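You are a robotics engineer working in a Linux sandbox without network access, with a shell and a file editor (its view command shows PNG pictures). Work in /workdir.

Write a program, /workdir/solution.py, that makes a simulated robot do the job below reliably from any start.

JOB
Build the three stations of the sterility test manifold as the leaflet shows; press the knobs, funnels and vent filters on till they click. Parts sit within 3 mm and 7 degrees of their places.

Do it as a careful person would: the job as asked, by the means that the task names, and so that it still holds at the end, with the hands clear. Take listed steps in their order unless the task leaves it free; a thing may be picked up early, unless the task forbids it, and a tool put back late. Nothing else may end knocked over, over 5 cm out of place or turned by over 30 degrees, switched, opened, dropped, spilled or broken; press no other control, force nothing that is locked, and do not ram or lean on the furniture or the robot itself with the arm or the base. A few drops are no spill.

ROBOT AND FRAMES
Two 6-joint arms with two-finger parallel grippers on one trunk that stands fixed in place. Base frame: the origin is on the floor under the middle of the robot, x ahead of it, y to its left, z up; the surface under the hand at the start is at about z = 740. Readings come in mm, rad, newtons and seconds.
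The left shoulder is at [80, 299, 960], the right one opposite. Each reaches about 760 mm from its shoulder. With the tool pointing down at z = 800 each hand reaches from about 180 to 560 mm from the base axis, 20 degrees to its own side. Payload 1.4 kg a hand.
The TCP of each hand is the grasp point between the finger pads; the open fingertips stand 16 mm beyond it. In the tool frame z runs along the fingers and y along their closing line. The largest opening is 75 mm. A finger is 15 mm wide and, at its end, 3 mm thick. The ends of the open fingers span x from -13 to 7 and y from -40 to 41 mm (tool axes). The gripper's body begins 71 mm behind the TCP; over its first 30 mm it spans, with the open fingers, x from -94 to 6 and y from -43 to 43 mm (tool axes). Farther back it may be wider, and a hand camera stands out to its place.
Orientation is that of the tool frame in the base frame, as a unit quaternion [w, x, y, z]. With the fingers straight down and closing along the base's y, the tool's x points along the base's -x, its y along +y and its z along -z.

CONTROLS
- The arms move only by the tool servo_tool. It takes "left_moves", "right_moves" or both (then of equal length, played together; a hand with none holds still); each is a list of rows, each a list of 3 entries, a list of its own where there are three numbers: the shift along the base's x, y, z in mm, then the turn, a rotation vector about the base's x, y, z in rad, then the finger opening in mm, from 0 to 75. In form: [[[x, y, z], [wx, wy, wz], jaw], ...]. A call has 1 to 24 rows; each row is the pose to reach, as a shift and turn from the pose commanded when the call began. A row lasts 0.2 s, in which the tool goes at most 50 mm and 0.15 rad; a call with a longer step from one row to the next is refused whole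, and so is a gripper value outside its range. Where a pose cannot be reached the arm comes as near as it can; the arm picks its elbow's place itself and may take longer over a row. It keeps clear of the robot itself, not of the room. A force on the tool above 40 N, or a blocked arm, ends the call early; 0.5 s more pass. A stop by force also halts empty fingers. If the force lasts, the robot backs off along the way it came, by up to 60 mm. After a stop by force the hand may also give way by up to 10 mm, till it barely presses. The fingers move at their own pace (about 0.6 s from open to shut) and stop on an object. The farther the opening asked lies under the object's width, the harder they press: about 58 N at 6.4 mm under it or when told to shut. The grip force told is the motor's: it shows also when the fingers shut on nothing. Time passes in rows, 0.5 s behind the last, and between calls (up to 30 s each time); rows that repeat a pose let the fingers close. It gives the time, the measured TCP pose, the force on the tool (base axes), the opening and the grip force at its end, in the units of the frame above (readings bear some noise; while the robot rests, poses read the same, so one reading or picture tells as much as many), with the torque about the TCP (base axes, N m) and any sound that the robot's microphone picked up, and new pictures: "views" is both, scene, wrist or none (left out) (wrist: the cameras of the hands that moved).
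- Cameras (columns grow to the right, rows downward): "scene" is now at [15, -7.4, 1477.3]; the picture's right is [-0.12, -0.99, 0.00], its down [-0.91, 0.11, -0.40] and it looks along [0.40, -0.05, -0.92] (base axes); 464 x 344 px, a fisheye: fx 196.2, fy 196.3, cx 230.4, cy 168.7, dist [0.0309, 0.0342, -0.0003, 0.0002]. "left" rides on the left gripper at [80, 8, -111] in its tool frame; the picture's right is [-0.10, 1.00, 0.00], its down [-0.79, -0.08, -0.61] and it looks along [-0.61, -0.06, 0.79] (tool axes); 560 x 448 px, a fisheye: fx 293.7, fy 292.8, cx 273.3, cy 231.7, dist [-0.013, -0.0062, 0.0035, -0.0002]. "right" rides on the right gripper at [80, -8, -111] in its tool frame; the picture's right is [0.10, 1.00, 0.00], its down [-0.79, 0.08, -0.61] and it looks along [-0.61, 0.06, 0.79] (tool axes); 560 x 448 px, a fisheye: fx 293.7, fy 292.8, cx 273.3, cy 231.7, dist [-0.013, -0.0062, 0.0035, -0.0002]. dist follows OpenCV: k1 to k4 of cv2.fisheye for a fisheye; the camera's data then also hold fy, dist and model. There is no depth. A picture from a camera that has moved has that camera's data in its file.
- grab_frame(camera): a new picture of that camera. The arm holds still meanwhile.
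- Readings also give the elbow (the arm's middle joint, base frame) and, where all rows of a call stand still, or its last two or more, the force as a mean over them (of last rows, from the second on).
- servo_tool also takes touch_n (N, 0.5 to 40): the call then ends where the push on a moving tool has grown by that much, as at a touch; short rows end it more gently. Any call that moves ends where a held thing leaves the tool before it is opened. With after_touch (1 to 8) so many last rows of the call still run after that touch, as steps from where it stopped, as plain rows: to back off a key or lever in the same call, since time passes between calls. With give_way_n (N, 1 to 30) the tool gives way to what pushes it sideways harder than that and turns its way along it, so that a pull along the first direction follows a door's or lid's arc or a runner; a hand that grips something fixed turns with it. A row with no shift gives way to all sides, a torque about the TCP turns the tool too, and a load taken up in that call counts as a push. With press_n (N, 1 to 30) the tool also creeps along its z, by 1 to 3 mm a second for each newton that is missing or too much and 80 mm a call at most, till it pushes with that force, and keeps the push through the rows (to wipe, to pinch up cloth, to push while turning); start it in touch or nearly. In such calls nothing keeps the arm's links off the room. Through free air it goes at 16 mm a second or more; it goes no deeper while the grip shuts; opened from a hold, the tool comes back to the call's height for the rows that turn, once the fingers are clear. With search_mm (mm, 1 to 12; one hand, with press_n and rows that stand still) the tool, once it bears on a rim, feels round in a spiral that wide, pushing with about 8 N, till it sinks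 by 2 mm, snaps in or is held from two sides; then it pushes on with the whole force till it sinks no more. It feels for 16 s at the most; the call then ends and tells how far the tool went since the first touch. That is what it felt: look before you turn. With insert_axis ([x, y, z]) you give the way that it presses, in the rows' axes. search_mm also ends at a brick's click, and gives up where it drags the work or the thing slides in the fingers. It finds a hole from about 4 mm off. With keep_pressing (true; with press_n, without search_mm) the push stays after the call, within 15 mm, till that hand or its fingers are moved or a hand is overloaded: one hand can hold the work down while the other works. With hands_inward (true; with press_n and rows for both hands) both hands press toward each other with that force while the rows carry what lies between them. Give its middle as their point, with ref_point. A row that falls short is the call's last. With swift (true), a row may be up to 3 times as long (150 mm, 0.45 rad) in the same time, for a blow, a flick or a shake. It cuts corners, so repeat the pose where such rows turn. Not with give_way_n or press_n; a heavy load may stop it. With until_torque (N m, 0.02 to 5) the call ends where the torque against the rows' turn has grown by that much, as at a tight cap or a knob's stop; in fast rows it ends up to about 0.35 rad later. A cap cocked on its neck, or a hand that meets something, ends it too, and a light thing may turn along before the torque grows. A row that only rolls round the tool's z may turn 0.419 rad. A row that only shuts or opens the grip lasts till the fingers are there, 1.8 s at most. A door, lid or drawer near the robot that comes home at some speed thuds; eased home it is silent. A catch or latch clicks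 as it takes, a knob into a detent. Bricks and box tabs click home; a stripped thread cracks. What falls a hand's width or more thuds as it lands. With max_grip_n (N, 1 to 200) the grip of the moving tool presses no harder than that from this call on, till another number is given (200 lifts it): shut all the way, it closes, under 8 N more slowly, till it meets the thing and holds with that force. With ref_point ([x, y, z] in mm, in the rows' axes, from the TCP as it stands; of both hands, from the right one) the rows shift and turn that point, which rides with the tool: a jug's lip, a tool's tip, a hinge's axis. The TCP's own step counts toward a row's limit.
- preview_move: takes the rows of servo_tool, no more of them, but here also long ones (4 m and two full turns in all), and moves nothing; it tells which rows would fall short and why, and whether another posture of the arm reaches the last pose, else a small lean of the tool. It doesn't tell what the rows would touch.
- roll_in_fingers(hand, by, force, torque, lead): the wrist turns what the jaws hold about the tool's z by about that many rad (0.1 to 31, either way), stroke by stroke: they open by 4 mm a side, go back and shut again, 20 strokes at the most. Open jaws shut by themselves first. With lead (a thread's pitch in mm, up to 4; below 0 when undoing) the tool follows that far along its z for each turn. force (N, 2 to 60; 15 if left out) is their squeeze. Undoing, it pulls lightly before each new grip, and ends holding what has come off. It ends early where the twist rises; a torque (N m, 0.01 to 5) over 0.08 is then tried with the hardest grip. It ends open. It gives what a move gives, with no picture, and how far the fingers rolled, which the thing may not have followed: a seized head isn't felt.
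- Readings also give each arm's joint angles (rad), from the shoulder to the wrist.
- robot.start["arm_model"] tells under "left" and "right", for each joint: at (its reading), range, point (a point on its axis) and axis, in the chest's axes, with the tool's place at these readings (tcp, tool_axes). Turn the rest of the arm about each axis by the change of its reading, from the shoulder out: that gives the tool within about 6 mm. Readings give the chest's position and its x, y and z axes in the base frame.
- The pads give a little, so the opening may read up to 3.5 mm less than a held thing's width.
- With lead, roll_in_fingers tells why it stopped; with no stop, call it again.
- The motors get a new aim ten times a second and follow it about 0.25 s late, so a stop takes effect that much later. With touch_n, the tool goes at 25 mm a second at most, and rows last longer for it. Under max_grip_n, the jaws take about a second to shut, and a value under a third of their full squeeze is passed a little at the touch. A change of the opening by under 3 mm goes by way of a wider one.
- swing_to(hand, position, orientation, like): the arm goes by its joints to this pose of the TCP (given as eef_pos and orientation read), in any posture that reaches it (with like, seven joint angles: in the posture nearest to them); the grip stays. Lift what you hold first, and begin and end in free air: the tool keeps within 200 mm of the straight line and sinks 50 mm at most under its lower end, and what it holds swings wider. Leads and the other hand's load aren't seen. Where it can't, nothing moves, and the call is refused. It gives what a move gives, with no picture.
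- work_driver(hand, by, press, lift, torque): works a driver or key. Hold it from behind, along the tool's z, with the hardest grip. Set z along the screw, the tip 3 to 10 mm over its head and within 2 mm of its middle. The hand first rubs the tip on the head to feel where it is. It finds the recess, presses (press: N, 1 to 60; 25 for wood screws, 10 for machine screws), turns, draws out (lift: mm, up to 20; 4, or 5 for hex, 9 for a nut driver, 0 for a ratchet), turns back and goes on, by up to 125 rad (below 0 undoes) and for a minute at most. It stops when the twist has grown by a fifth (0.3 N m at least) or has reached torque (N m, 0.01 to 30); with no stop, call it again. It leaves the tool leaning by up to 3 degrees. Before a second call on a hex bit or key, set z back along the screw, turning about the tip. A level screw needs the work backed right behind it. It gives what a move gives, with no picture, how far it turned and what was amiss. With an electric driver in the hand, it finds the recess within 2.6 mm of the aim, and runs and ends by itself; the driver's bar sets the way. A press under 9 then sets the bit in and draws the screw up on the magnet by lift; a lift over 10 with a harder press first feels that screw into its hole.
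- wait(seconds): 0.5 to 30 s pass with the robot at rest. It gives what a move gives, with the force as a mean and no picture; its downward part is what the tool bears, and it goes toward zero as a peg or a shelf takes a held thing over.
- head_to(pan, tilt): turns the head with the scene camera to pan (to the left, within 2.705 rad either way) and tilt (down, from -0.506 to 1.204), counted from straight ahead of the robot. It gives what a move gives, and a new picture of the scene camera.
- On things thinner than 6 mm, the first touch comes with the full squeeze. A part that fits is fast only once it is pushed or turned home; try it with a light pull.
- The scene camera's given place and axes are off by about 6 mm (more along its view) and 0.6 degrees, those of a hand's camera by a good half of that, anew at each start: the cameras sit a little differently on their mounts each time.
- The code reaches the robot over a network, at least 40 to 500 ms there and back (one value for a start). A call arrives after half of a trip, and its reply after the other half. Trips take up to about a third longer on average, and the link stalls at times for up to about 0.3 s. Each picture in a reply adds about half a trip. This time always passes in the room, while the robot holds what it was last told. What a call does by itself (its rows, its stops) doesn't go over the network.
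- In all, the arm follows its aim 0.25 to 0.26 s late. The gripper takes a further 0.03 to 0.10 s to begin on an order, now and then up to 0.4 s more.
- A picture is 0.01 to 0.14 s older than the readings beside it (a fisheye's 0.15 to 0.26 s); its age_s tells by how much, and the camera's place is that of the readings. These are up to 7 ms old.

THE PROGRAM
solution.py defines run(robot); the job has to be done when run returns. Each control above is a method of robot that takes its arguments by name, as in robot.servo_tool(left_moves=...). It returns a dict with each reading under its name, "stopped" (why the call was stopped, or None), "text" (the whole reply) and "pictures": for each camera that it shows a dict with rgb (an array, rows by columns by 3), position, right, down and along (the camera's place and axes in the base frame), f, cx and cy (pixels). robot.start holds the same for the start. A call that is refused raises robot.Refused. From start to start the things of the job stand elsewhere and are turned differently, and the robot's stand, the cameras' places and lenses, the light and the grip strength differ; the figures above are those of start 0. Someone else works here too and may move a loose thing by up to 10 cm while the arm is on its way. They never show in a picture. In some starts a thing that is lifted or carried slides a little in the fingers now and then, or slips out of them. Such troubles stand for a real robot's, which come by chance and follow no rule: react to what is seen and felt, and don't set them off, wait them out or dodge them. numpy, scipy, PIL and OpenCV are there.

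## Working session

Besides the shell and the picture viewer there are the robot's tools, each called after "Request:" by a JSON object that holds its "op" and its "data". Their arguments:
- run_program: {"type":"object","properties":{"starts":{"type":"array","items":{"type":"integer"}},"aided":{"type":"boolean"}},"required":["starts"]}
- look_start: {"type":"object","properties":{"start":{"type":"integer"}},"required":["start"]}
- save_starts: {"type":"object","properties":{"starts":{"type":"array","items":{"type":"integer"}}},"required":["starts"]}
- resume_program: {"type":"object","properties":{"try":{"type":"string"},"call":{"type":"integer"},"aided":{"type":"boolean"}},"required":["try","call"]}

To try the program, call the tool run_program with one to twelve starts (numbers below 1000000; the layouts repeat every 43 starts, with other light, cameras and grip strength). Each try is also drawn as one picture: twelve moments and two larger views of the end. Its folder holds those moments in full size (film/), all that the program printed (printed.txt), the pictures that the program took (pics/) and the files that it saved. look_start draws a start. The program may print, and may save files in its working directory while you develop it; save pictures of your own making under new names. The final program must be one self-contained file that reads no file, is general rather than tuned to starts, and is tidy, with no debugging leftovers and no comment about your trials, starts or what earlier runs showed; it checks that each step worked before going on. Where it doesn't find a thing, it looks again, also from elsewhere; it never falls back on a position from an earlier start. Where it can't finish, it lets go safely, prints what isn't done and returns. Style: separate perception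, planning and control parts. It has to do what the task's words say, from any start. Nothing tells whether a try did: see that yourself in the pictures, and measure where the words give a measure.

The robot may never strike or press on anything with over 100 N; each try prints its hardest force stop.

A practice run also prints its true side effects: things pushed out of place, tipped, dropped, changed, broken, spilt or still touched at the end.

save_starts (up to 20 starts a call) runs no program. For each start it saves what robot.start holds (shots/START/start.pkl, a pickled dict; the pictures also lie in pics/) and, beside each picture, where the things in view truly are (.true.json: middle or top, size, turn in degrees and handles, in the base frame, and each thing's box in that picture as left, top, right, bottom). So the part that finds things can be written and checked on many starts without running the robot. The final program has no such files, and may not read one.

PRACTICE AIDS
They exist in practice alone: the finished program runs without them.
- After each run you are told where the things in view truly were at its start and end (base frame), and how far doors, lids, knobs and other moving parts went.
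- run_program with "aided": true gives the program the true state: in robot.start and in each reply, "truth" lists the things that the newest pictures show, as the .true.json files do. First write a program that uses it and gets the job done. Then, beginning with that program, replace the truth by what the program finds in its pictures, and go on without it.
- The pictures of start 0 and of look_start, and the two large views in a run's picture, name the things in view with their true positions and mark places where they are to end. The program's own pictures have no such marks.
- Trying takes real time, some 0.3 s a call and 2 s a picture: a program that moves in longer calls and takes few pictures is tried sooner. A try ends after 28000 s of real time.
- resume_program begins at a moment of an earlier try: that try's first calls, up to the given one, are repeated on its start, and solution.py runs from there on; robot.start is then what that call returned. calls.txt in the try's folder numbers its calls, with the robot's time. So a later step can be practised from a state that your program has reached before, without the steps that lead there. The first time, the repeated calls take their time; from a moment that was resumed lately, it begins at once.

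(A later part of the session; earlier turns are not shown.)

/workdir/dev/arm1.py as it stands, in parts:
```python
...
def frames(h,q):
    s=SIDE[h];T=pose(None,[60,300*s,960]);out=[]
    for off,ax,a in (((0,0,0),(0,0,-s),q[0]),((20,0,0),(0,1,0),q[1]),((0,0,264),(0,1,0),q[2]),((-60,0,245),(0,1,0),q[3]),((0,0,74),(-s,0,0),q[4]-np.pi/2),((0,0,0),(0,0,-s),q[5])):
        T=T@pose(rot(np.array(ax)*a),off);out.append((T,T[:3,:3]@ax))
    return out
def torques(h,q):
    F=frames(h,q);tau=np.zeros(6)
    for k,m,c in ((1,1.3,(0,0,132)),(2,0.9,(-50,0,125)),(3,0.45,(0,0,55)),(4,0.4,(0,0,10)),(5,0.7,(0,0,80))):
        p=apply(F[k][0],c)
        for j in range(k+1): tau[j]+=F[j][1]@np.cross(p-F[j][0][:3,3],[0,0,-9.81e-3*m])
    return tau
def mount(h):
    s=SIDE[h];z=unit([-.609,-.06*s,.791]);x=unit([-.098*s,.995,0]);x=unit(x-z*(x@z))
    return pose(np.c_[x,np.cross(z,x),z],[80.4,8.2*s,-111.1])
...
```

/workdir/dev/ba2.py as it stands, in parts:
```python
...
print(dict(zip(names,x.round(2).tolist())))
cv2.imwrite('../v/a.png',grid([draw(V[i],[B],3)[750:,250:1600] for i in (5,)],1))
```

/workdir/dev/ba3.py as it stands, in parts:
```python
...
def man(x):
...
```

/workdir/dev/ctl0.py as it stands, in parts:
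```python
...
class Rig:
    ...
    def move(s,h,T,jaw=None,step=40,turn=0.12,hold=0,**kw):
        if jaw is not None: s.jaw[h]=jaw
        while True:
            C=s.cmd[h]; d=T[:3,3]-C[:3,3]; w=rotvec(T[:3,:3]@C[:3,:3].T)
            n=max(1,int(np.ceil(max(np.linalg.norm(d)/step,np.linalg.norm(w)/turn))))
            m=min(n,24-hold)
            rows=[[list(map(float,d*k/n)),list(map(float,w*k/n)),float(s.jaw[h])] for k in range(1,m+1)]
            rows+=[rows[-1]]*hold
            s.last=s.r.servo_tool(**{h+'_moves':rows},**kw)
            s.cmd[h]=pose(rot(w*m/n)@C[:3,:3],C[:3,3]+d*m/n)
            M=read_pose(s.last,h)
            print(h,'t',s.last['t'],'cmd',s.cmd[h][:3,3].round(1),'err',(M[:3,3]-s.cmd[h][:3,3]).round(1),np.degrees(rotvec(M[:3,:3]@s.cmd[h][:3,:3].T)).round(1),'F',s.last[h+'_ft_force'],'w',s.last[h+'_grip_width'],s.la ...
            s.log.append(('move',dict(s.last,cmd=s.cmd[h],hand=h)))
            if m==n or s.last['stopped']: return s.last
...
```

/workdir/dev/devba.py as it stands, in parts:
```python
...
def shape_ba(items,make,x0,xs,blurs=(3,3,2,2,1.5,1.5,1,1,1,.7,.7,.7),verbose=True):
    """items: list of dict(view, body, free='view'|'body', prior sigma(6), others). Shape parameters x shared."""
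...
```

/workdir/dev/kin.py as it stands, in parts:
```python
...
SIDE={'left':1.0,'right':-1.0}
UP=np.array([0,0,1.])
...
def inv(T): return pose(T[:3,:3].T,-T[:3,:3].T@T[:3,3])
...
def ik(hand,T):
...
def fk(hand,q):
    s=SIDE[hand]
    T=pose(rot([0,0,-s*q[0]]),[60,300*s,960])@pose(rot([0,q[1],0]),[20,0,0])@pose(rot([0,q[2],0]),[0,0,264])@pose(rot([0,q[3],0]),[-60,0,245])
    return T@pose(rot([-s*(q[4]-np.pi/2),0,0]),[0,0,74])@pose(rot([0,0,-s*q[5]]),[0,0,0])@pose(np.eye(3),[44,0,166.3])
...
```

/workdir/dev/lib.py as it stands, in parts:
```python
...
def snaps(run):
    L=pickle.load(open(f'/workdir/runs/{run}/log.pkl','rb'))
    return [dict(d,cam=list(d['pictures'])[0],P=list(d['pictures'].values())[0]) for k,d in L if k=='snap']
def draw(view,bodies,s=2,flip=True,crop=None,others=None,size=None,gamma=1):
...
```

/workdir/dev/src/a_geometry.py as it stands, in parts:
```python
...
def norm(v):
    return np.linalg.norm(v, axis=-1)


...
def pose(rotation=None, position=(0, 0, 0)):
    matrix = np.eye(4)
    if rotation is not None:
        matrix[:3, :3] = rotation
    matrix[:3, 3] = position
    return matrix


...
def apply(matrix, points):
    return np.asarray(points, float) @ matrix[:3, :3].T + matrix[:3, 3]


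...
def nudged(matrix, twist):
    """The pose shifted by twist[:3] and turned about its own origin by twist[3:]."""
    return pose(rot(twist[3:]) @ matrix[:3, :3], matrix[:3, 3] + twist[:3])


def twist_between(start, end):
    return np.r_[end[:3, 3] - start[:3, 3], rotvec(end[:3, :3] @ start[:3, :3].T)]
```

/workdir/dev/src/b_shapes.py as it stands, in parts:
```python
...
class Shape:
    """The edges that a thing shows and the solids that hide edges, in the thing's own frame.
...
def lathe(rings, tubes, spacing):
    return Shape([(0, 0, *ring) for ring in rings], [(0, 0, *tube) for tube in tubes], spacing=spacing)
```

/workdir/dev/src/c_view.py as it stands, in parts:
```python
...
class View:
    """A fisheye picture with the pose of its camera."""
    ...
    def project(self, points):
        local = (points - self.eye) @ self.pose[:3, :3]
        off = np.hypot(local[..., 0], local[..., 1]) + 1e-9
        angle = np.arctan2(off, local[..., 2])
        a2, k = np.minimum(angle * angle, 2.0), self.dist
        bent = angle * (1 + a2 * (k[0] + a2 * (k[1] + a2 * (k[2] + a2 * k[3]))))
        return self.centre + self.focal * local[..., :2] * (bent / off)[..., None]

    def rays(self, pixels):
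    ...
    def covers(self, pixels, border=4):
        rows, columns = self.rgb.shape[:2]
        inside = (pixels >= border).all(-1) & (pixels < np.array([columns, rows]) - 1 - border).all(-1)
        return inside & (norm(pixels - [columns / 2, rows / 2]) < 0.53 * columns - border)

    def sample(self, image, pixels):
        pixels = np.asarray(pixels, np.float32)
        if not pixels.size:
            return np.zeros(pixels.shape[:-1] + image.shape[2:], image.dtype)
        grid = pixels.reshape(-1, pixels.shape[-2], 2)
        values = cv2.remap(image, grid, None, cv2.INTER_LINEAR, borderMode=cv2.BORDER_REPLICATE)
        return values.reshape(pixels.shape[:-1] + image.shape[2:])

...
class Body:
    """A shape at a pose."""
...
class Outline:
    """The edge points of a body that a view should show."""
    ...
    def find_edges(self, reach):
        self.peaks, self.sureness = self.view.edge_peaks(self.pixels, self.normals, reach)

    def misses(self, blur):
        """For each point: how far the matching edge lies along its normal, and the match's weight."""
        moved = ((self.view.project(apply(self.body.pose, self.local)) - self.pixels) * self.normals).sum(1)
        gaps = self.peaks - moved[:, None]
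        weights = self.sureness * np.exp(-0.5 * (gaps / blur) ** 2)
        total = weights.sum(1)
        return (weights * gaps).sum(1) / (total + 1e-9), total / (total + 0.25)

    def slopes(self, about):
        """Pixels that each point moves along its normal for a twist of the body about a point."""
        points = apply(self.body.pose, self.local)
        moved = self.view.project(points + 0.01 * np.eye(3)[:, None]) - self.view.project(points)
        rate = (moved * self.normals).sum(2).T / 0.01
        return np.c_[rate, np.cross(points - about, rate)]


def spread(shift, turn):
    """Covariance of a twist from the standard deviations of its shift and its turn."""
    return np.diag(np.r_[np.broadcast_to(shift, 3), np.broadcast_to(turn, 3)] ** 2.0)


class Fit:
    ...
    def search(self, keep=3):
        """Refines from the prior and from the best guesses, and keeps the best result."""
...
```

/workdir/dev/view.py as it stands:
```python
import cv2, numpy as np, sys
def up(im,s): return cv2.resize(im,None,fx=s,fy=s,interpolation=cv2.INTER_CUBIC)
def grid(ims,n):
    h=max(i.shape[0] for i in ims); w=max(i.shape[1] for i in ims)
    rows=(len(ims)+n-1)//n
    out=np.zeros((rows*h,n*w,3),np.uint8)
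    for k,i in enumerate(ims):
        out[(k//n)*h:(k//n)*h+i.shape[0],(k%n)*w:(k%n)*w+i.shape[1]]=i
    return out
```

```bash
cd /workdir/dev; cat > ba5.py <<'E'
from ba3 import *
x0=np.array([85.72,10.68,-47.69,52,45.15,28.07,43,-65.54,15,11.56,8.22,5.94,1.6,0.15,125.,1.4]);sh=man(x0)
D=pickle.load(open('ba4.pkl','rb'))
for run in sorted({d['run'] for d in D}):
    S=snaps(run)
    for h in SIDE:
        E=[d for d in D if d['run']==run and d['hand']==h and d['tag']!='step']
        V=[View(S[d['i']]['P']) for d in E]
        for v,d in zip(V,E): v.pose=d['cam']
        P=S[E[0]['i']]['P'];x=np.zeros(5)
        def setx(v,x): v.focal=np.array([P['f'],P['fy']])+[x[0],x[0]+x[4]];v.centre=np.array([P['cx'],P['cy']])+x[1:3];v.dist=P['dist']+[x[3]*.01,0,0,0]
        for it,blur in enumerate([.7]+[1]*5+[.7]*12):
            H=np.eye(5)*.01;g=np.zeros(5);keep=[];sc=[]
            for v,d in zip(V,E):
                setx(v,x);o=Outline(v,Body(sh,d['man']));o.find_edges(3);m,w=o.misses(blur);J=-o.slopes(v.eye);K=[]
                for e in np.eye(5): setx(v,x+.01*e);K.append(((v.project(apply(d['man'],o.local))-o.pixels)*o.normals).sum(1)/.01)
                K=np.array(K).T;A=np.linalg.solve(J.T*w@J,J.T*w);K2=K-J@(A@K);H+=K2.T*w@K2;g+=K2.T*w@m;keep.append((A,m,K));sc.append(w.mean())
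            dx=1.5*np.linalg.solve(H,g);x+=dx
            for v,(A,m,K) in zip(V,keep): v.pose=nudged(v.pose,A@(1.5*m-K@dx))
            if it==0: s0=np.mean(sc)
        print(run,h,'f,cx,cy,k1,asp',x,np.sqrt(np.diag(np.linalg.inv(H))),round(s0,3),np.mean(sc).round(3))
E
python3 ba5.py
```

```text
005_start0 left f,cx,cy,k1,asp [-1.36  1.37 -1.45 -0.01 -2.19] [0.44 0.82 0.7  0.09 0.23] 0.545 0.548
005_start0 right f,cx,cy,k1,asp [-1.07 -1.47 -0.63  0.25 -2.42] [0.44 0.91 0.86 0.1  0.25] 0.583 0.587
006_start16 left f,cx,cy,k1,asp [ 1.39 10.47 -0.2  -0.43  2.19] [0.66 1.54 1.1  0.22 0.32] 0.518 0.521
006_start16 right f,cx,cy,k1,asp [-2.54 -3.05 -2.55 -0.1  -2.74] [0.66 1.54 1.42 0.2  0.35] 0.544 0.548
006_start2 left f,cx,cy,k1,asp [-0.22  3.95  0.    0.03 -1.68] [0.57 1.19 1.36 0.16 0.37] 0.625 0.628
006_start2 right f,cx,cy,k1,asp [1.69 1.54 6.5  0.38 1.85] [0.76 1.26 1.35 0.16 0.47] 0.549 0.551
006_start4 left f,cx,cy,k1,asp [0.32 3.1  1.41 0.26 1.02] [0.62 1.09 1.13 0.15 0.35] 0.558 0.562
006_start4 right f,cx,cy,k1,asp [-6.18  0.51 -3.73  0.89 -3.75] [0.65 1.12 0.97 0.14 0.26] 0.579 0.584
006_start7 left f,cx,cy,k1,asp [-1.53  9.28 -2.61 -0.45 -1.94] [0.53 1.11 0.9  0.13 0.33] 0.577 0.583
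006_start7 right f,cx,cy,k1,asp [-0.77  2.26 -6.68 -0.35 -1.75] [0.62 1.17 1.33 0.18 0.39] 0.528 0.531
```

```bash
cd /workdir/dev; cat > ba6.py <<'E'
# lens check on the flat leaflet: dense patch matches on its plane, then bundle adjustment
from ba3 import *
from scipy.optimize import least_squares
D=pickle.load(open('ba4.pkl','rb'))
out={}
for run in sorted({d['run'] for d in D}):
    S=snaps(run)
    E=[d for d in D if d['run']==run and d['tag']!='step']
    V=[View(S[d['i']]['P']) for d in E];F=[];sift=cv2.SIFT_create(2500,contrastThreshold=0.02)
    for v,d in zip(V,E):
        v.pose=d['cam'];g=cv2.cvtColor(v.rgb,cv2.COLOR_RGB2GRAY)
        dark=cv2.morphologyEx((g<70).astype(np.uint8),cv2.MORPH_OPEN,np.ones((9,9)));dark[:170]=0;dark[330:,90:470]=1
        k,de=sift.detectAndCompute(g,1-cv2.dilate(dark,np.ones((17,17))));s=np.array([x.size<7 for x in k]);F.append((np.array([x.pt for x in k])[s]-0.25,de[s]))
    bf=cv2.BFMatcher();pairs=[]
    def epi(a,b,p,q):
        r1,r2=a.rays(p),b.rays(q);t=b.eye-a.eye;n1,n2=np.cross(t,r1),np.cross(t,r2)
        return (n1*r2).sum(1)/np.hypot(norm(n1),norm(n2))*293
    for i in range(len(V)):
        for j in range(i):
            m=[a for a,b in bf.knnMatch(F[i][1],F[j][1],k=2) if a.distance<.7*b.distance]
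            if len(m)<8 or norm(V[i].eye-V[j].eye)<25: continue
            p,q=F[i][0][[a.queryIdx for a in m]],F[j][0][[a.trainIdx for a in m]];s=np.abs(epi(V[i],V[j],p,q))<3
            if s.sum()>8: pairs.append((i,j,p[s],q[s]))
    P=S[E[0]['i']]['P']
    def res(x,free=1):
        for k,(v,d) in enumerate(zip(V,E)):
            y=free*(x[:5] if d['hand']=='left' else x[5:10])
            v.focal=np.array([P['f'],P['fy']])+[y[0],y[0]+y[4]];v.centre=np.array([P['cx'],P['cy']])+y[1:3];v.dist=P['dist']+[y[3]*.01,0,0,0]
            v.pose=nudged(d['cam'],x[10+6*k:16+6*k]*[1,1,1,.004,.004,.004])
        return np.concatenate([epi(V[i],V[j],p,q) for i,j,p,q in pairs]+[x[10:]*.08,x[:10]*.01])
    r0=least_squares(res,np.zeros(10+6*len(V)),loss='soft_l1',f_scale=.3,max_nfev=12,args=(0,))
    r=least_squares(res,r0.x,loss='soft_l1',f_scale=.3,max_nfev=12);res(r.x)
    print(run,len(r.fun),'cost',round(r0.cost,1),round(r.cost,1),r.x[:5],r.x[5:10],'sd',.25*np.sqrt(np.diag(np.linalg.inv(r.jac.T@r.jac)))[:5],'pose change',np.abs(r0.x[10:].reshape(-1,6)).mean(0))
    for v,d in zip(V,E): out[run,d['i']]=v.pose
pickle.dump(out,open('ba6.pkl','wb'))
E
time python3 ba6.py
```

```text
005_start0 6258 cost 358.6 355.3 [ 0.66 -1.09 -0.64  0.05 -0.01] [ 1.82  0.21 -1.37 -0.17  0.11] sd [0.2  0.35 0.37 0.03 0.14] pose change [1.02 0.91 0.71 0.52 0.98 0.89]
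006_start16 10565 cost 614.1 609.1 [ 1.96  0.47  0.38 -0.05  1.25] [ 0.24  1.52 -1.64  0.08  0.79] sd [0.22 0.56 0.4  0.04 0.2 ] pose change [1.1  0.67 0.81 0.99 0.67 0.69]
006_start2 8545 cost 550.9 543.8 [ 2.2  -0.48 -1.77 -0.04 -0.03] [ 1.88  5.52 -0.33 -0.02 -0.11] sd [0.23 0.45 0.41 0.04 0.2 ] pose change [0.94 0.65 0.57 0.79 0.89 0.56]
006_start4 5312 cost 341.3 338.6 [ 1.75 -0.95 -2.07  0.06  0.38] [ 2.26  0.05 -1.68 -0.12  0.19] sd [0.33 0.58 0.46 0.04 0.18] pose change [1.7  0.58 1.36 0.72 1.98 0.42]
006_start7 8029 cost 484.3 480.6 [1.41 0.7  1.83 0.03 1.74] [ 1.19 -0.54  2.44  0.05  1.65] sd [0.23 0.48 0.43 0.03 0.22] pose change [0.65 0.83 1.25 0.64 0.94 0.54]
real	7m34.624s
user	7m57.989s
sys	0m0.866s
```

```bash
cd /workdir/dev; cat > arm2.py <<'E'
import os; os.environ['OPENBLAS_NUM_THREADS']='1'
from arm1 import *
from scipy.optimize import minimize
from scipy.linalg import block_diag
import sys
def feats(h,q):
    F=frames(h,q);T=kin.fk(h,q);C=T@mount(h);c=C[:3,3];R=T[:3,:3]
    hinge=lambda a,p:np.r_[np.cross(a,c-p),a];slide=lambda a:np.r_[a,0,0,0]
    J=np.array([hinge(a,f[:3,3]) for f,a in F])*DEG;tau=torques(h,q);G={};I=np.eye(3)
    for j in range(6): G[f'off{j}']=J[j:j+1]
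    for j in range(1,5): G[f'sag{j}']=J[j:j+1]*tau[j]/[0,10,5,.6,.3][j]
    G['toolrot']=[hinge(a,T[:3,3])*DEG for a in R.T];G['baserot@tcp']=[hinge(a,T[:3,3])*DEG for a in I]
    G['he']=[slide(a) for a in R.T];G['herot']=[hinge(a,c)*DEG for a in R.T]
    G['base']=[slide(a) for a in I];G['basetilt']=[hinge(a,F[0][0][:3,3])*DEG for a in I[:2]]
    G['links']=[slide(F[k][0][:3,2]) for k in (1,2,3)]
    G['twist']=[hinge(F[k][0][:3,a],F[k][0][:3,3])*DEG for k in (0,1,2,3,4) for a in range(3)]
    dq=q-[0,.5,1.5,.8,1.57,0];G['gain012']=(J*dq[:,None])[:3];G['gain345']=(J*dq[:,None])[3:]
    G['sin2_012']=np.r_[(J*np.sin(2*q)[:,None])[:3],(J*np.cos(2*q)[:,None])[:3]]
    G['sin2_345']=np.r_[(J*np.sin(2*q)[:,None])[3:],(J*np.cos(2*q)[:,None])[3:]]
    return C,J,G,hinge
sets=[];P6=pickle.load(open('ba6.pkl','rb'))
for run in sorted({d['run'] for d in D}):
    for h in SIDE:
        E=[d for d in D if d['run']==run and d['hand']==h];y=[];GG={};NN={}
        for d in E:
            q=kin.ik(h,d['given']@inv(mount(h)));C,J,G,hinge=feats(h,q);y.append(twist_between(C,P6.get((run,d['i']),d['cam']) if len(sys.argv)>1 else d['cam']))
            if d['tag']=='step' and len(sys.argv)>1: y.pop();continue
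            m=d['man'][:3,3]+[0,0,40];G['scale%']=[np.r_[(C[:3,3]-m)*.01,0,0,0]];G['manyaw']=[hinge(UP,m)*DEG]
            for k,g in G.items(): GG.setdefault(k,[]).append(np.array(g).T)
            for j in range(6): NN.setdefault(f'n{j}',[]).append(np.outer(J[j],J[j]))
            NN.setdefault('meas',[]).append(d['cov']);NN.setdefault('npos',[]).append(spread(1,0))
        K={k:np.vstack(g)@np.vstack(g).T for k,g in GG.items()};K.update({k:block_diag(*n) for k,n in NN.items()})
        sets.append((np.ravel(y),np.array(list(K.values()))));keys=list(K)
def nll(l):
    t=0;g=0*l;s=np.exp(2*l)
    for y,K in sets:
        A=np.tensordot(s,K,1);Ai=np.linalg.inv(A);a=Ai@y;t+=.5*(y@a+np.linalg.slogdet(A)[1]);g+=s*np.tensordot(K,Ai-np.outer(a,a),2)
    return t,g
r=minimize(nll,np.full(len(keys),-.5),jac=True,method='L-BFGS-B',bounds=[(-5,3)]*len(keys))
print(r.fun,dict(zip(keys,np.exp(r.x).round(2).tolist())))
for y,K in sets:
    Ai=np.linalg.inv(np.tensordot(np.exp(2*r.x),K,1));a=Ai@y
    e=np.array([np.linalg.solve(Ai[k:k+6,k:k+6],a[k:k+6]) for k in range(0,len(y),6)])*[1,1,1,57.3,57.3,57.3]
    print('LOO',np.sqrt((e**2).mean(0)),'mean',y.reshape(-1,6).mean(0)*[1,1,1,57.3,57.3,57.3])
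E
python3 arm2.py; python3 arm2.py 1
```

```text
-2378.258982087134 {'off0': 0.3, 'off1': 0.46, 'off2': 0.23, 'off3': 2.51, 'off4': 1.23, 'off5': 1.85, 'sag1': 0.39, 'sag2': 0.27, 'sag3': 0.09, 'sag4': 0.08, 'toolrot': 0.02, 'baserot@tcp': 0.32, 'he': 2.89, 'herot': 0.13, 'base': 6.2, 'basetilt': 0.45, 'links': 1.09, 'twist': 0.15, 'gain012': 0.01, 'gain345': 0.05, 'sin2_012': 0.05, 'sin2_345': 0.09, 'scale%': 0.42, 'manyaw': 0.19, 'n0': 0.12, 'n1': 0.02, 'n2': 0.01, 'n3': 0.04, 'n4': 0.01, 'n5': 0.02, 'meas': 1.53, 'npos': 0.01}
LOO [1.46 1.49 1.24 0.11 0.38 0.23] mean [ 4.43  7.72 -3.67  0.66  2.21 -0.53]
LOO [1.21 1.09 1.19 0.13 0.21 0.18] mean [-5.62  1.03  2.94  0.24  0.74 -1.49]
LOO [1.01 0.92 1.24 0.24 0.2  0.19] mean [ 4.71  7.9  -1.64  1.65  1.91  0.24]
LOO [0.7  0.71 1.39 0.11 0.25 0.11] mean [-6.84 -3.36  0.82  1.   -0.88  2.08]
LOO [1.35 1.08 1.   0.21 0.19 0.16] mean [-13.51   3.49  -0.17  -2.08  -3.25  -2.09]
LOO [1.53 1.41 0.76 0.16 0.33 0.14] mean [-2.21 -1.1  -0.18  1.38 -1.34  0.63]
LOO [2.13 0.81 1.17 0.22 0.57 0.16] mean [ 6.61  8.03  0.1   1.34  1.56 -1.45]
LOO [1.6  0.75 0.74 0.14 0.31 0.15] mean [ 7.46 -5.23 -1.28 -2.06  3.73 -1.44]
LOO [0.71 0.71 0.84 0.16 0.16 0.25] mean [ 3.88 -4.35 -2.02  1.19 -3.76 -3.31]
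LOO [0.7  1.34 0.7  0.22 0.21 0.22] mean [-7.64  2.79  1.68 -0.7   0.77 -2.57]
-1305.0008269594723 {'off0': 0.01, 'off1': 0.01, 'off2': 0.27, 'off3': 2.49, 'off4': 1.23, 'off5': 1.8, 'sag1': 0.01, 'sag2': 0.31, 'sag3': 0.26, 'sag4': 0.18, 'toolrot': 0.01, 'baserot@tcp': 0.28, 'he': 3.47, 'herot': 0.2, 'base': 6.42, 'basetilt': 0.44, 'links': 1.99, 'twist': 0.14, 'gain012': 0.13, 'gain345': 0.08, 'sin2_012': 0.08, 'sin2_345': 0.05, 'scale%': 0.57, 'manyaw': 0.01, 'n0': 0.12, 'n1': 0.01, 'n2': 0.01, 'n3': 0.01, 'n4': 0.01, 'n5': 0.13, 'meas': 1.12, 'npos': 0.59}
LOO [3.85 2.63 1.15 0.21 0.18 0.4 ] mean [ 5.51  7.72 -3.61  0.73  2.28 -0.66]
LOO [0.97 0.87 0.99 0.08 0.24 0.23] mean [-6.02  1.12  2.8   0.12  0.77 -1.22]
LOO [0.79 0.71 1.15 0.17 0.14 0.19] mean [4.45 7.35 0.23 1.34 1.8  0.17]
LOO [1.31 1.74 1.56 0.13 0.18 0.26] mean [-5.63 -3.13  0.05  1.27 -0.77  1.96]
LOO [1.12 1.36 1.09 0.09 0.15 0.13] mean [-12.6    3.01   0.17  -2.28  -3.15  -2.29]
LOO [1.24 1.72 1.1  0.11 0.16 0.24] mean [-3.33 -0.55  0.78  1.37 -1.26  1.11]
LOO [0.9  0.64 0.57 0.13 0.08 0.14] mean [ 5.76  7.34  1.01  1.33  1.66 -1.47]
LOO [1.74 1.04 2.01 0.17 0.32 0.18] mean [ 7.47 -5.02 -1.85 -1.98  3.52 -1.55]
LOO [0.58 0.62 1.08 0.15 0.18 0.23] mean [ 4.   -4.23 -1.27  0.84 -3.74 -3.23]
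LOO [1.25 1.57 1.75 0.15 0.18 0.14] mean [-7.56  0.55  2.06 -0.86  0.52 -2.55]
```

```bash
cd /workdir/dev; cat > f0.py <<'E'
from lib import *
S=snaps('006_start2')
ims=[]
for i in (0,2,18,19):
    im=up((255*(S[i]['P']['rgb'][170:,60:500,::-1]/255.)**.55).astype(np.uint8),2)
    for x in range(100,500,50): cv2.line(im,((x-60)*2,0),((x-60)*2,12),(0,0,255));cv2.putText(im,str(x),((x-60)*2-12,24),0,.4,(0,0,255))
    ims.append(im);print(S[i]['cam'],S[i][S[i]['cam']+'_grip_width'])
cv2.imwrite('../v/a.png',grid(ims,2))
E
python3 f0.py
```

```text
left 75.1
left 24.1
right 75.1
right 0.0
```

View /workdir/v/a.png

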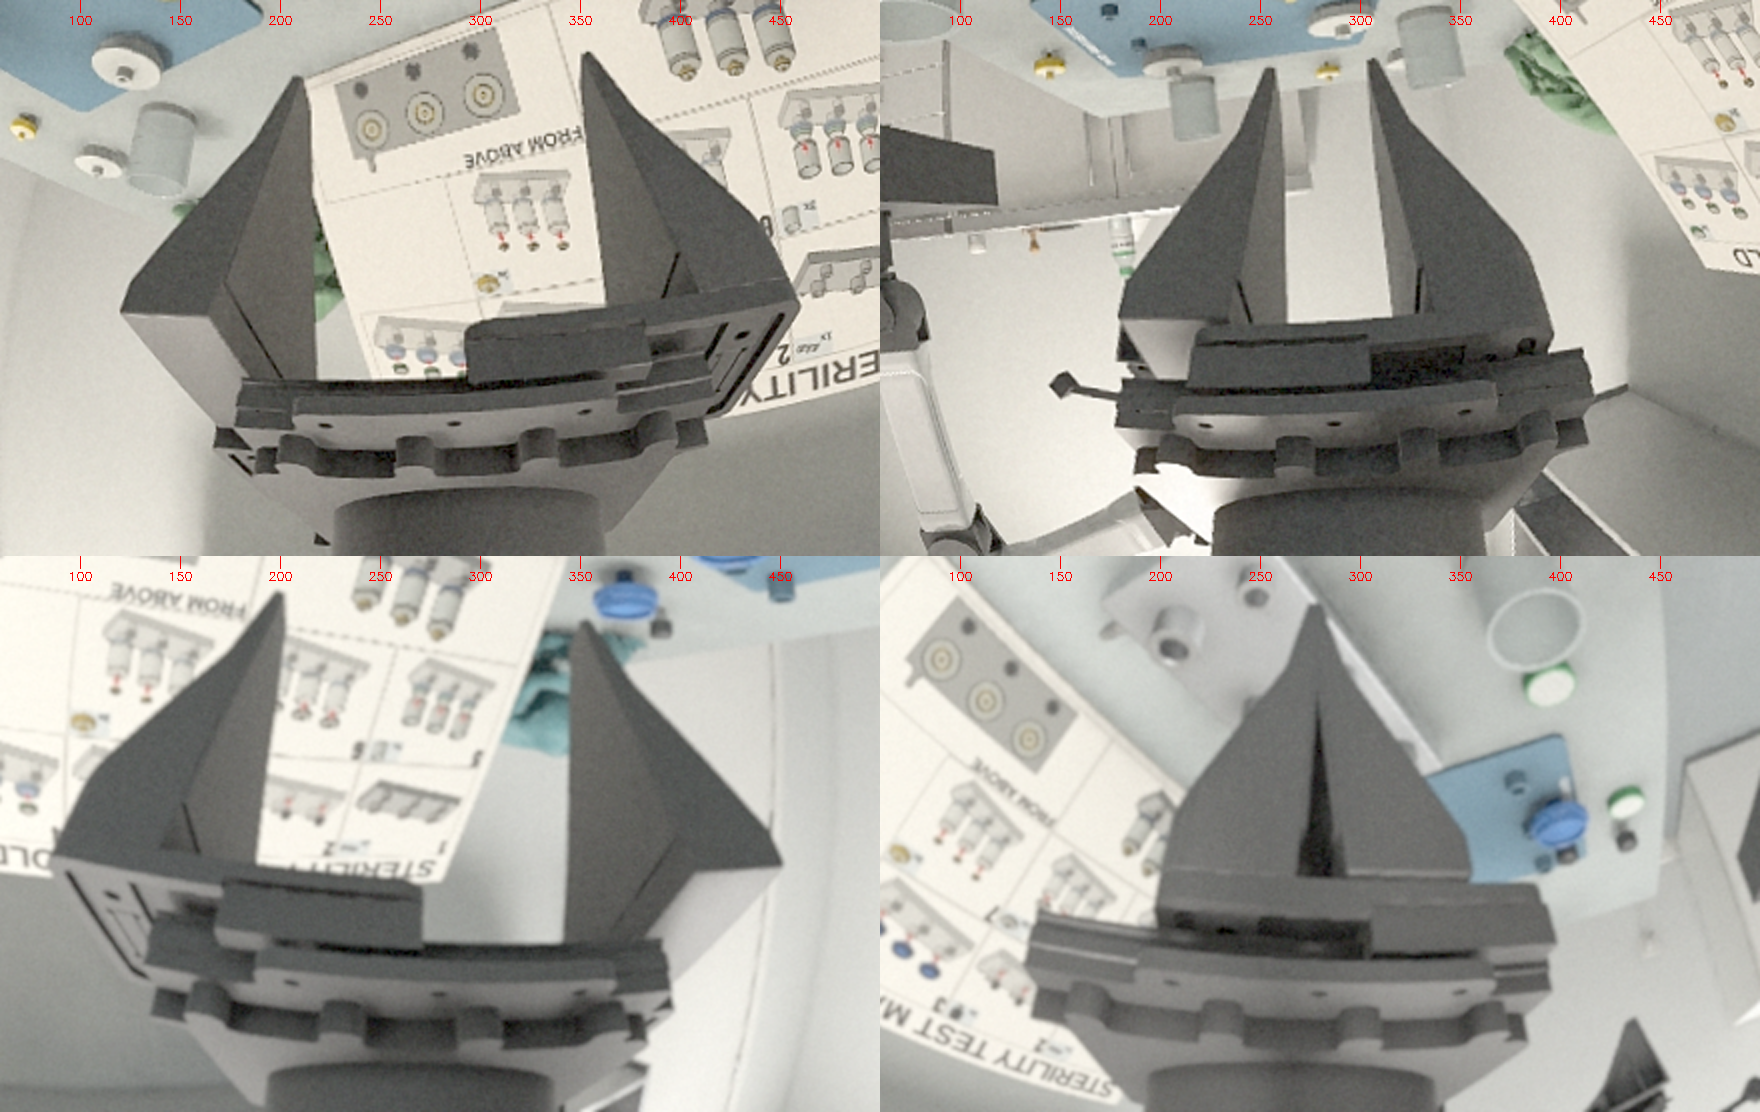

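```bash
cd /workdir/dev; cat > f1.py <<'E'
import os; os.environ['OPENBLAS_NUM_THREADS']='1'
from devba import *
from arm1 import mount
S=snaps('006_start2');v=View(S[0]['P']);v.pose=mount('left')
def bp(p,ax,c):
    r=v.rays(np.array(p)/2+[60,170]);return v.eye+r*((c-v.eye[ax])/r[:,ax])[:,None]
print(bp([(297,76),(258,140),(190,220),(132,285),(121,312),(587,54),(630,108),(700,175),(757,228),(801,305),(470,325)],0,6).round(1).tolist())
print(bp([(304,78),(311,110),(314,250),(316,378),(226,280)],1,-37.5).round(1).tolist(),bp([(582,56),(581,90),(594,200),(606,302)],1,37.5).round(1).tolist())
ims=[]
for h in SIDE:
    m=np.median([cv2.imread(f'../shots/{i}/pics/000_{h}.png') for i in range(30)],0).astype(np.uint8)
    v.pose=mount(h);v.rgb=m
    a,b=np.meshgrid(np.arange(-80,80,.25),np.arange(25,-75,-.25));ims.append(v.sample(m,v.project(np.dstack([6+0*a,a,b]))))
    a,b=np.meshgrid(np.arange(-70,20,.25),np.arange(25,-75,-.25));ims.append(np.hstack([v.sample(m,v.project(np.dstack([a,s*37.5+0*a,b]))) for s in (-1,1)]))
for im in ims: im[:]=255*(im/255)**.6;im[20::40,::2]=(0,0,255);im[::2,::40]=(0,0,255)
cv2.imwrite('../v/a.png',grid(ims,2))
E
python3 f1.py
```

```text
[[6.0, -31.4, 8.8], [6.0, -35.8, -15.7], [6.0, -44.9, -39.1], [6.0, -52.3, -55.3], [6.0, -52.4, -61.4], [6.0, 39.9, 8.1], [6.0, 44.3, -14.6], [6.0, 52.4, -36.8], [6.0, 58.6, -51.6], [6.0, 60.1, -68.9], [6.0, 7.3, -63.9]]
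[[-10.2, -37.5, 33.5], [-21.3, -37.5, 32.2], [-47.3, -37.5, -1.8], [-65.9, -37.5, -34.7], [-1.4, -37.5, -48.0]] [[8.3, 37.5, 3.7], [-0.7, 37.5, 2.7], [-17.3, 37.5, -18.2], [-29.2, 37.5, -38.9]]
```

View /workdir/v/a.png

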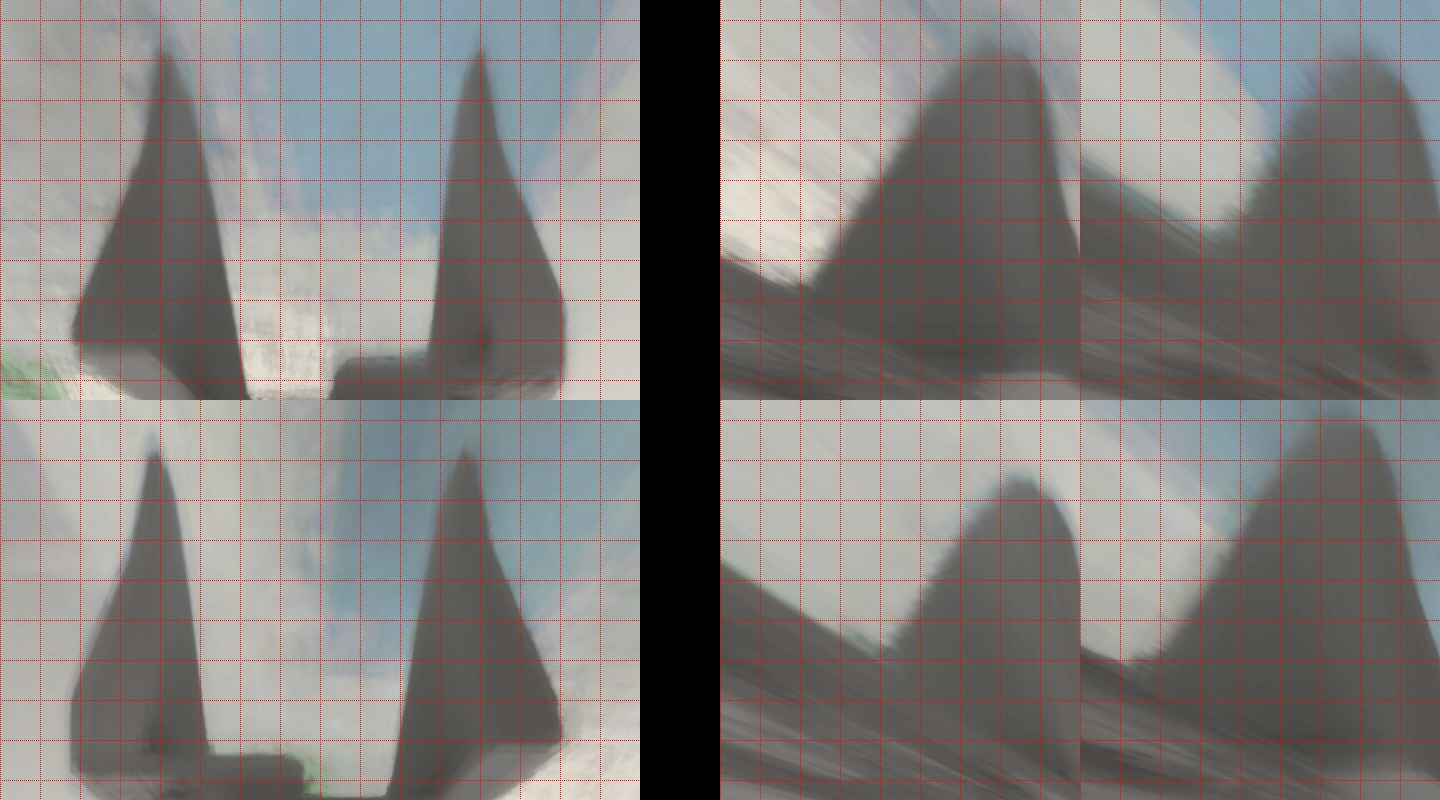

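```bash
cd /workdir/dev; cat > f2.py <<'E'
import os; os.environ['OPENBLAS_NUM_THREADS']='1'
from lib import *
from arm1 import mount
names='ztip xtip ttip t1 t2 xf x0 x1 zr xr zc zb rack zrack'.split()
x0=np.array([15.5,2,2.5,7,23.5,6,-11.5,-43,-61,-30,-70,-50,-34,-65.])
def hand_shape(x,h,w):
    ztip,xtip,ttip,t1,t2,xf,xa,xb,zr,xr,zc,zb,rack,zrack=x;L=[]
    for s in (-1,1):
        P=lambda x,t,z:(x,s*SIDE[h]*(w/2+t),z)
        L+=[(P(xf,t1*.2+ttip*.8,10),P(xf,t1,-10)),(P(xf,t1,-10),P(xf,t2,zb))]+[(P(xtip,0,ztip),P(xtip,2.5,ztip))]*3
        if w>36: L+=[(P(xa,0,8),P(xb,0,-38))]
        if w>60:
            z=zr if s<0 else zc
            L+=[(P(xf,t2,z),P(-25,t2,z)),(P(xf,t2,zb),P(xf,t2,z))]
            if s>0: L+=[(P(xf,-30,zrack),P(xf,-14,zrack))]
    return Shape(lines=L,spacing=1.0)
G=[]
for s in range(30):
    d=pickle.load(open(f'../shots/{s}/start.pkl','rb'))
    for h in SIDE: G.append((h,[(View(d['pictures'][h]),75.)],s))
for run in ['006_start2','006_start4','006_start7','006_start16']:
    S=snaps(run)
    for h in SIDE: G.append((h,[(View(s['P']),s[h+'_grip_width']) for s in S if s['cam']==h and s['tag']=='rand'],run))
for h,vs,_ in G:
    v,w=vs[0];v.pose=mount(h);Fit(v,spread(3,.3*DEG),[v],[Body(hand_shape(x0,h,w),pose())]).search()
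    for u,_ in vs: u.pose=v.pose
x=x0+np.random.default_rng(0).uniform(.002,.01,len(x0));n=len(x)
for blur in (3,3,2,2,2,1.5,1.5,1,1,1,1,.7,.7,.7,.7,.7):
    HH=np.eye(n)/9;gg=(x0-x)/9;back=[];sc=[]
    for h,vs,_ in G:
        H=np.zeros((n+6,n+6));g=np.zeros(n+6);K=np.linalg.inv(spread(3,.3*DEG));H[n:,n:]=K;g[n:]=K@twist_between(vs[0][0].pose,mount(h))
        for v,w in vs:
            o=Outline(v,Body(hand_shape(x,h,w),pose()));o.find_edges(3*blur);m,ww=o.misses(blur);J=o.slopes(v.eye)
            A=np.c_[np.array([((hand_shape(x+1e-5*e,h,w).points[o.index]-o.local)*J[:,:3]).sum(1)/1e-5 for e in np.eye(n)]).T,-J]
            H+=A.T*ww@A/blur**2/2;g+=A.T*ww@m/blur**2/2;sc.append(ww.mean())
        Ci=np.linalg.inv(H[n:,n:]);HH+=H[:n,:n]-H[:n,n:]@Ci@H[n:,:n];gg+=g[:n]-H[:n,n:]@Ci@g[n:];back.append((Ci,H[n:,:n],g[n:]))
    dx=np.linalg.solve(HH,gg);x+=dx
    for (h,vs,_),(Ci,B,g) in zip(G,back):
        p=nudged(vs[0][0].pose,Ci@(g-B@dx))
        for v,_ in vs: v.pose=p
print(np.mean(sc),np.min(sc),dict(zip(names,x.round(2).tolist())))
T=np.array([twist_between(mount(h),vs[0][0].pose)*[1,1,1,57.3,57.3,57.3] for h,vs,_ in G])
print(T[:60:2].mean(0),T[1:60:2].mean(0),T[:60].std(0))
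for k,s in enumerate((2,4,7,16)):
    for j in (0,1): print(s,T[60+2*k+j],T[2*s+j])
cv2.imwrite('../v/a.png',grid([draw(G[k][1][j][0],[Body(hand_shape(x,G[k][0],G[k][1][j][1]),pose())],2,False)[340:800,140:980] for k,j in ((60,0),(61,4))],2))
E
time python3 f2.py
```

```text
0.6726043576139945 0.07281109595724346 {'ztip': 16.89, 'xtip': 5.91, 'ttip': 2.68, 't1': 7.09, 't2': 23.01, 'xf': 6.34, 'x0': -13.58, 'x1': -43.64, 'zr': -61.45, 'xr': -30.0, 'zc': -68.59, 'zb': -48.31, 'rack': -34.0, 'zrack': -64.78}
[-0.05 -0.54  3.22  0.1  -0.   -0.03] [-0.13  1.05  1.98 -0.26 -0.   -0.15] [2.6  2.14 2.94 0.24 0.18 0.16]
2 [ 6.58 -3.75 -2.89  0.01 -0.06  0.03] [ 6.53 -3.67 -2.97  0.04 -0.03  0.05]
2 [-1.67 -1.98  2.31 -0.22  0.03 -0.56] [-1.67 -1.41  2.13 -0.11  0.06 -0.37]
4 [-0.48 -0.72  1.41  0.06 -0.03 -0.05] [-0.44 -0.74  1.31  0.09 -0.04 -0.07]
4 [-4.59  0.93  4.46 -0.38  0.19 -0.18] [-4.46  1.32  4.45 -0.29  0.14 -0.06]
7 [-1.08 -0.58  7.68  0.08  0.03 -0.19] [-1.01 -0.43  7.69  0.08  0.   -0.12]
7 [ 1.02  2.24  1.13 -0.24  0.24 -0.34] [ 1.01  2.48  0.98 -0.2   0.26 -0.26]
16 [-0.15  0.95  3.79  0.3   0.23  0.23] [-0.06  0.49  3.72  0.23  0.23  0.07]
16 [ 4.28  1.44 -0.94 -0.69  0.17 -0.07] [ 4.19  1.72 -1.11 -0.62  0.23  0.  ]
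real	0m22.167s
user	0m20.716s
sys	0m1.406s
```

View /workdir/v/a.png

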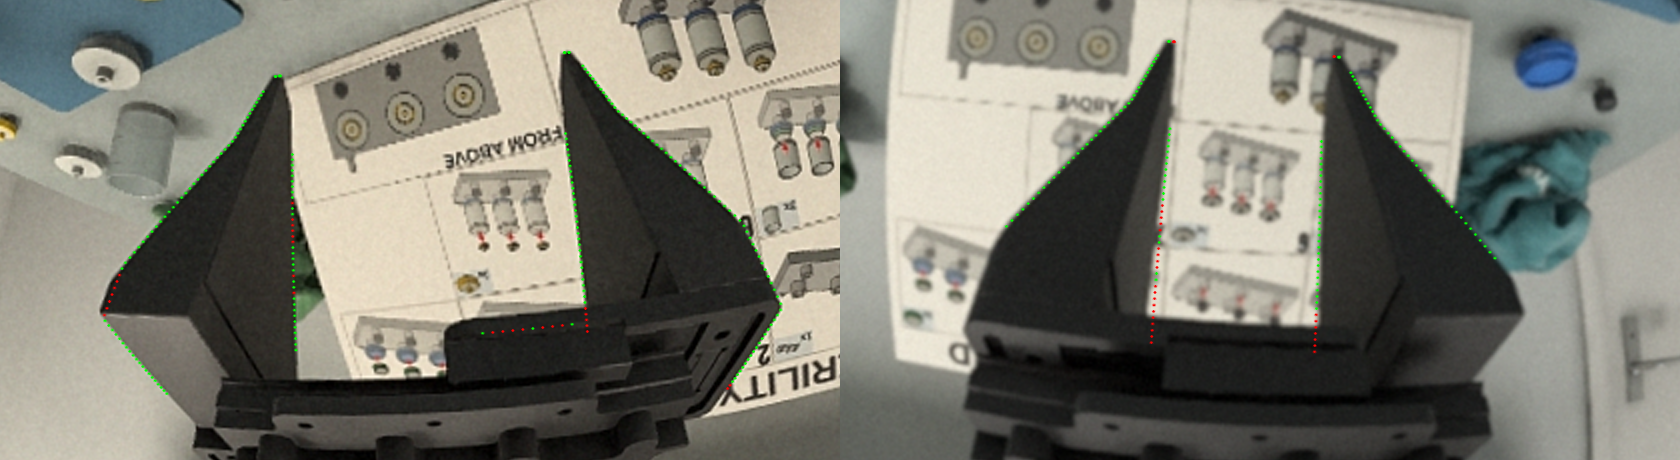

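```bash
cd /workdir/dev; cat > p0.py <<'E'
import os; os.environ['OPENBLAS_NUM_THREADS']='1'
from devba import *
DEF={
'valve knob':(dict(R=12,rs=5.6,z0=15,c=1.5,H=31),lambda R,rs,z0,c,H:([(H,R-c),(H-c,R),(z0,R),(0.5,rs-.5)],[(z0,H-c,R,0),(0,z0,rs,0),(H-c,H,R-c,0)])),
'filter base':(dict(R=27.5,rs=8,z0=19,z1=28,r1=24,ri=20.5,zf=33,H=37),lambda R,rs,z0,z1,r1,ri,zf,H:([(H,r1),(H,ri),(zf,ri),(z1,r1),(z1,R),(z0,R),(.5,rs-.5)],[(0,z0,rs,0),(z0,z1,R,0),(z1,zf,r1,0),(zf,H,r1,ri)])),
'membrane disc':(dict(R=19.5,rw=17,c=1,H=14),lambda R,rw,c,H:([(H,rw),(H-c,R),(0,R)],[(0,H-c,R,0),(H-c,H,rw,0)])),
'funnel lid':(dict(R=27.5,z0=6,z1=14,zb=17,rb=6,rh=3,H=25),lambda R,z0,z1,zb,rb,rh,H:([(z0,R),(z1,R),(zb,rb),(H,rb),(H-.5,rh)],[(0,z0,23.5,0),(z0,z1,R,0),(zb,H,rb,rh)])),
'vent filter':(dict(R=14,z0=8.5,z1=17,rw=11,zt=18,rn=3.3,H=24),lambda R,z0,z1,rw,zt,rn,H:([(z0,R),(z1,R),(zt,rw),(zt,rn),(H,rn)],[(0,z0,2.8,0),(z0,z1,R,0),(zt,H,rn,0)])),
'filter funnel':(dict(R=27.2,ri=24.5,zc=8,rb=27.2,H=68),lambda R,ri,zc,rb,H:([(H,R),(H,ri),(zc,rb),(0,rb)],[(0,zc,rb,ri),(zc,H,R,ri)]))}
if __name__=='__main__':
    D=pickle.load(open('ba4.pkl','rb'));SS={r:snaps(r) for r in {d['run'] for d in D}};ims=[]
    D+=[dict(run='005_start0',i=i,cam=None,tag='') for i in (13,14,29)]
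    for name,(p,fn) in DEF.items():
        x0=np.array(list(p.values()),float);make=lambda x:lathe(*fn(*x),1.5);items=[]
        for d in D:
            if d['tag']=='step': continue
            s=SS[d['run']][d['i']];v=View(s['P'])
            if d['cam'] is not None: v.pose=d['cam']
            for t in s['truth']:
                if t['name']!=name or t['tilt']>0 or norm(v.eye-t['centre'])>230: continue
                u=v.project(np.array(t['centre']))
                if u[1]>190 and 90<u[0]<470 and not (230<u[0]<320 and s[s['cam']+'_grip_width']>70 and u[1]<290): continue
                b=Body(make(x0),pose(None,[*t['centre'][:2],t['foot_top_z'][0]]))
                if not v.covers(u,25): continue
                f=Fit(b,spread(2 if d['cam'] is not None else 7,.01 if d['cam'] is not None else .04),[v],[b]).search()
                if f.score>.3: items.append(dict(view=v,body=b,free='body',sigma=[1,1,1,.005,.005,1e-4],dist=norm(v.eye-t['centre'])))
        xs=np.full(len(x0),2.);xs[-1]=.01
        x,sd=shape_ba(items,make,x0,xs,(2,2,2,1.5,1.5,1.5,1,1,1,1,.7,.7,.7,.7,.7),False)
        print(name,len(items),np.mean([i['score'] for i in items]).round(2),dict(zip(p,x.round(2).tolist())))
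        items.sort(key=lambda i:i['dist'])
        ims+=[draw(i['view'],[i['body']],6,crop=1,size=330,gamma=.7) for i in items[:2]]
    cv2.imwrite('../v/a.png',grid(ims,4))
E
time python3 p0.py
```

```text
valve knob 6 0.68 {'R': 12.15, 'rs': 5.87, 'z0': 15.34, 'c': 2.06, 'H': 31.0}
filter base 3 0.63 {'R': 28.48, 'rs': 7.75, 'z0': 20.57, 'z1': 28.92, 'r1': 24.42, 'ri': 20.74, 'zf': 32.88, 'H': 37.0}
membrane disc 1 0.72 {'R': 19.73, 'rw': 17.29, 'c': 1.08, 'H': 14.0}
funnel lid 4 0.65 {'R': 27.31, 'z0': 7.51, 'z1': 15.58, 'zb': 16.6, 'rb': 6.32, 'rh': 2.68, 'H': 25.0}
vent filter 3 0.69 {'R': 14.03, 'z0': 8.85, 'z1': 16.42, 'rw': 11.06, 'zt': 17.48, 'rn': 3.26, 'H': 24.0}
filter funnel 3 0.65 {'R': 27.61, 'ri': 24.76, 'zc': 8.66, 'rb': 27.64, 'H': 68.0}
real	0m4.649s
user	0m4.406s
sys	0m0.308s
```

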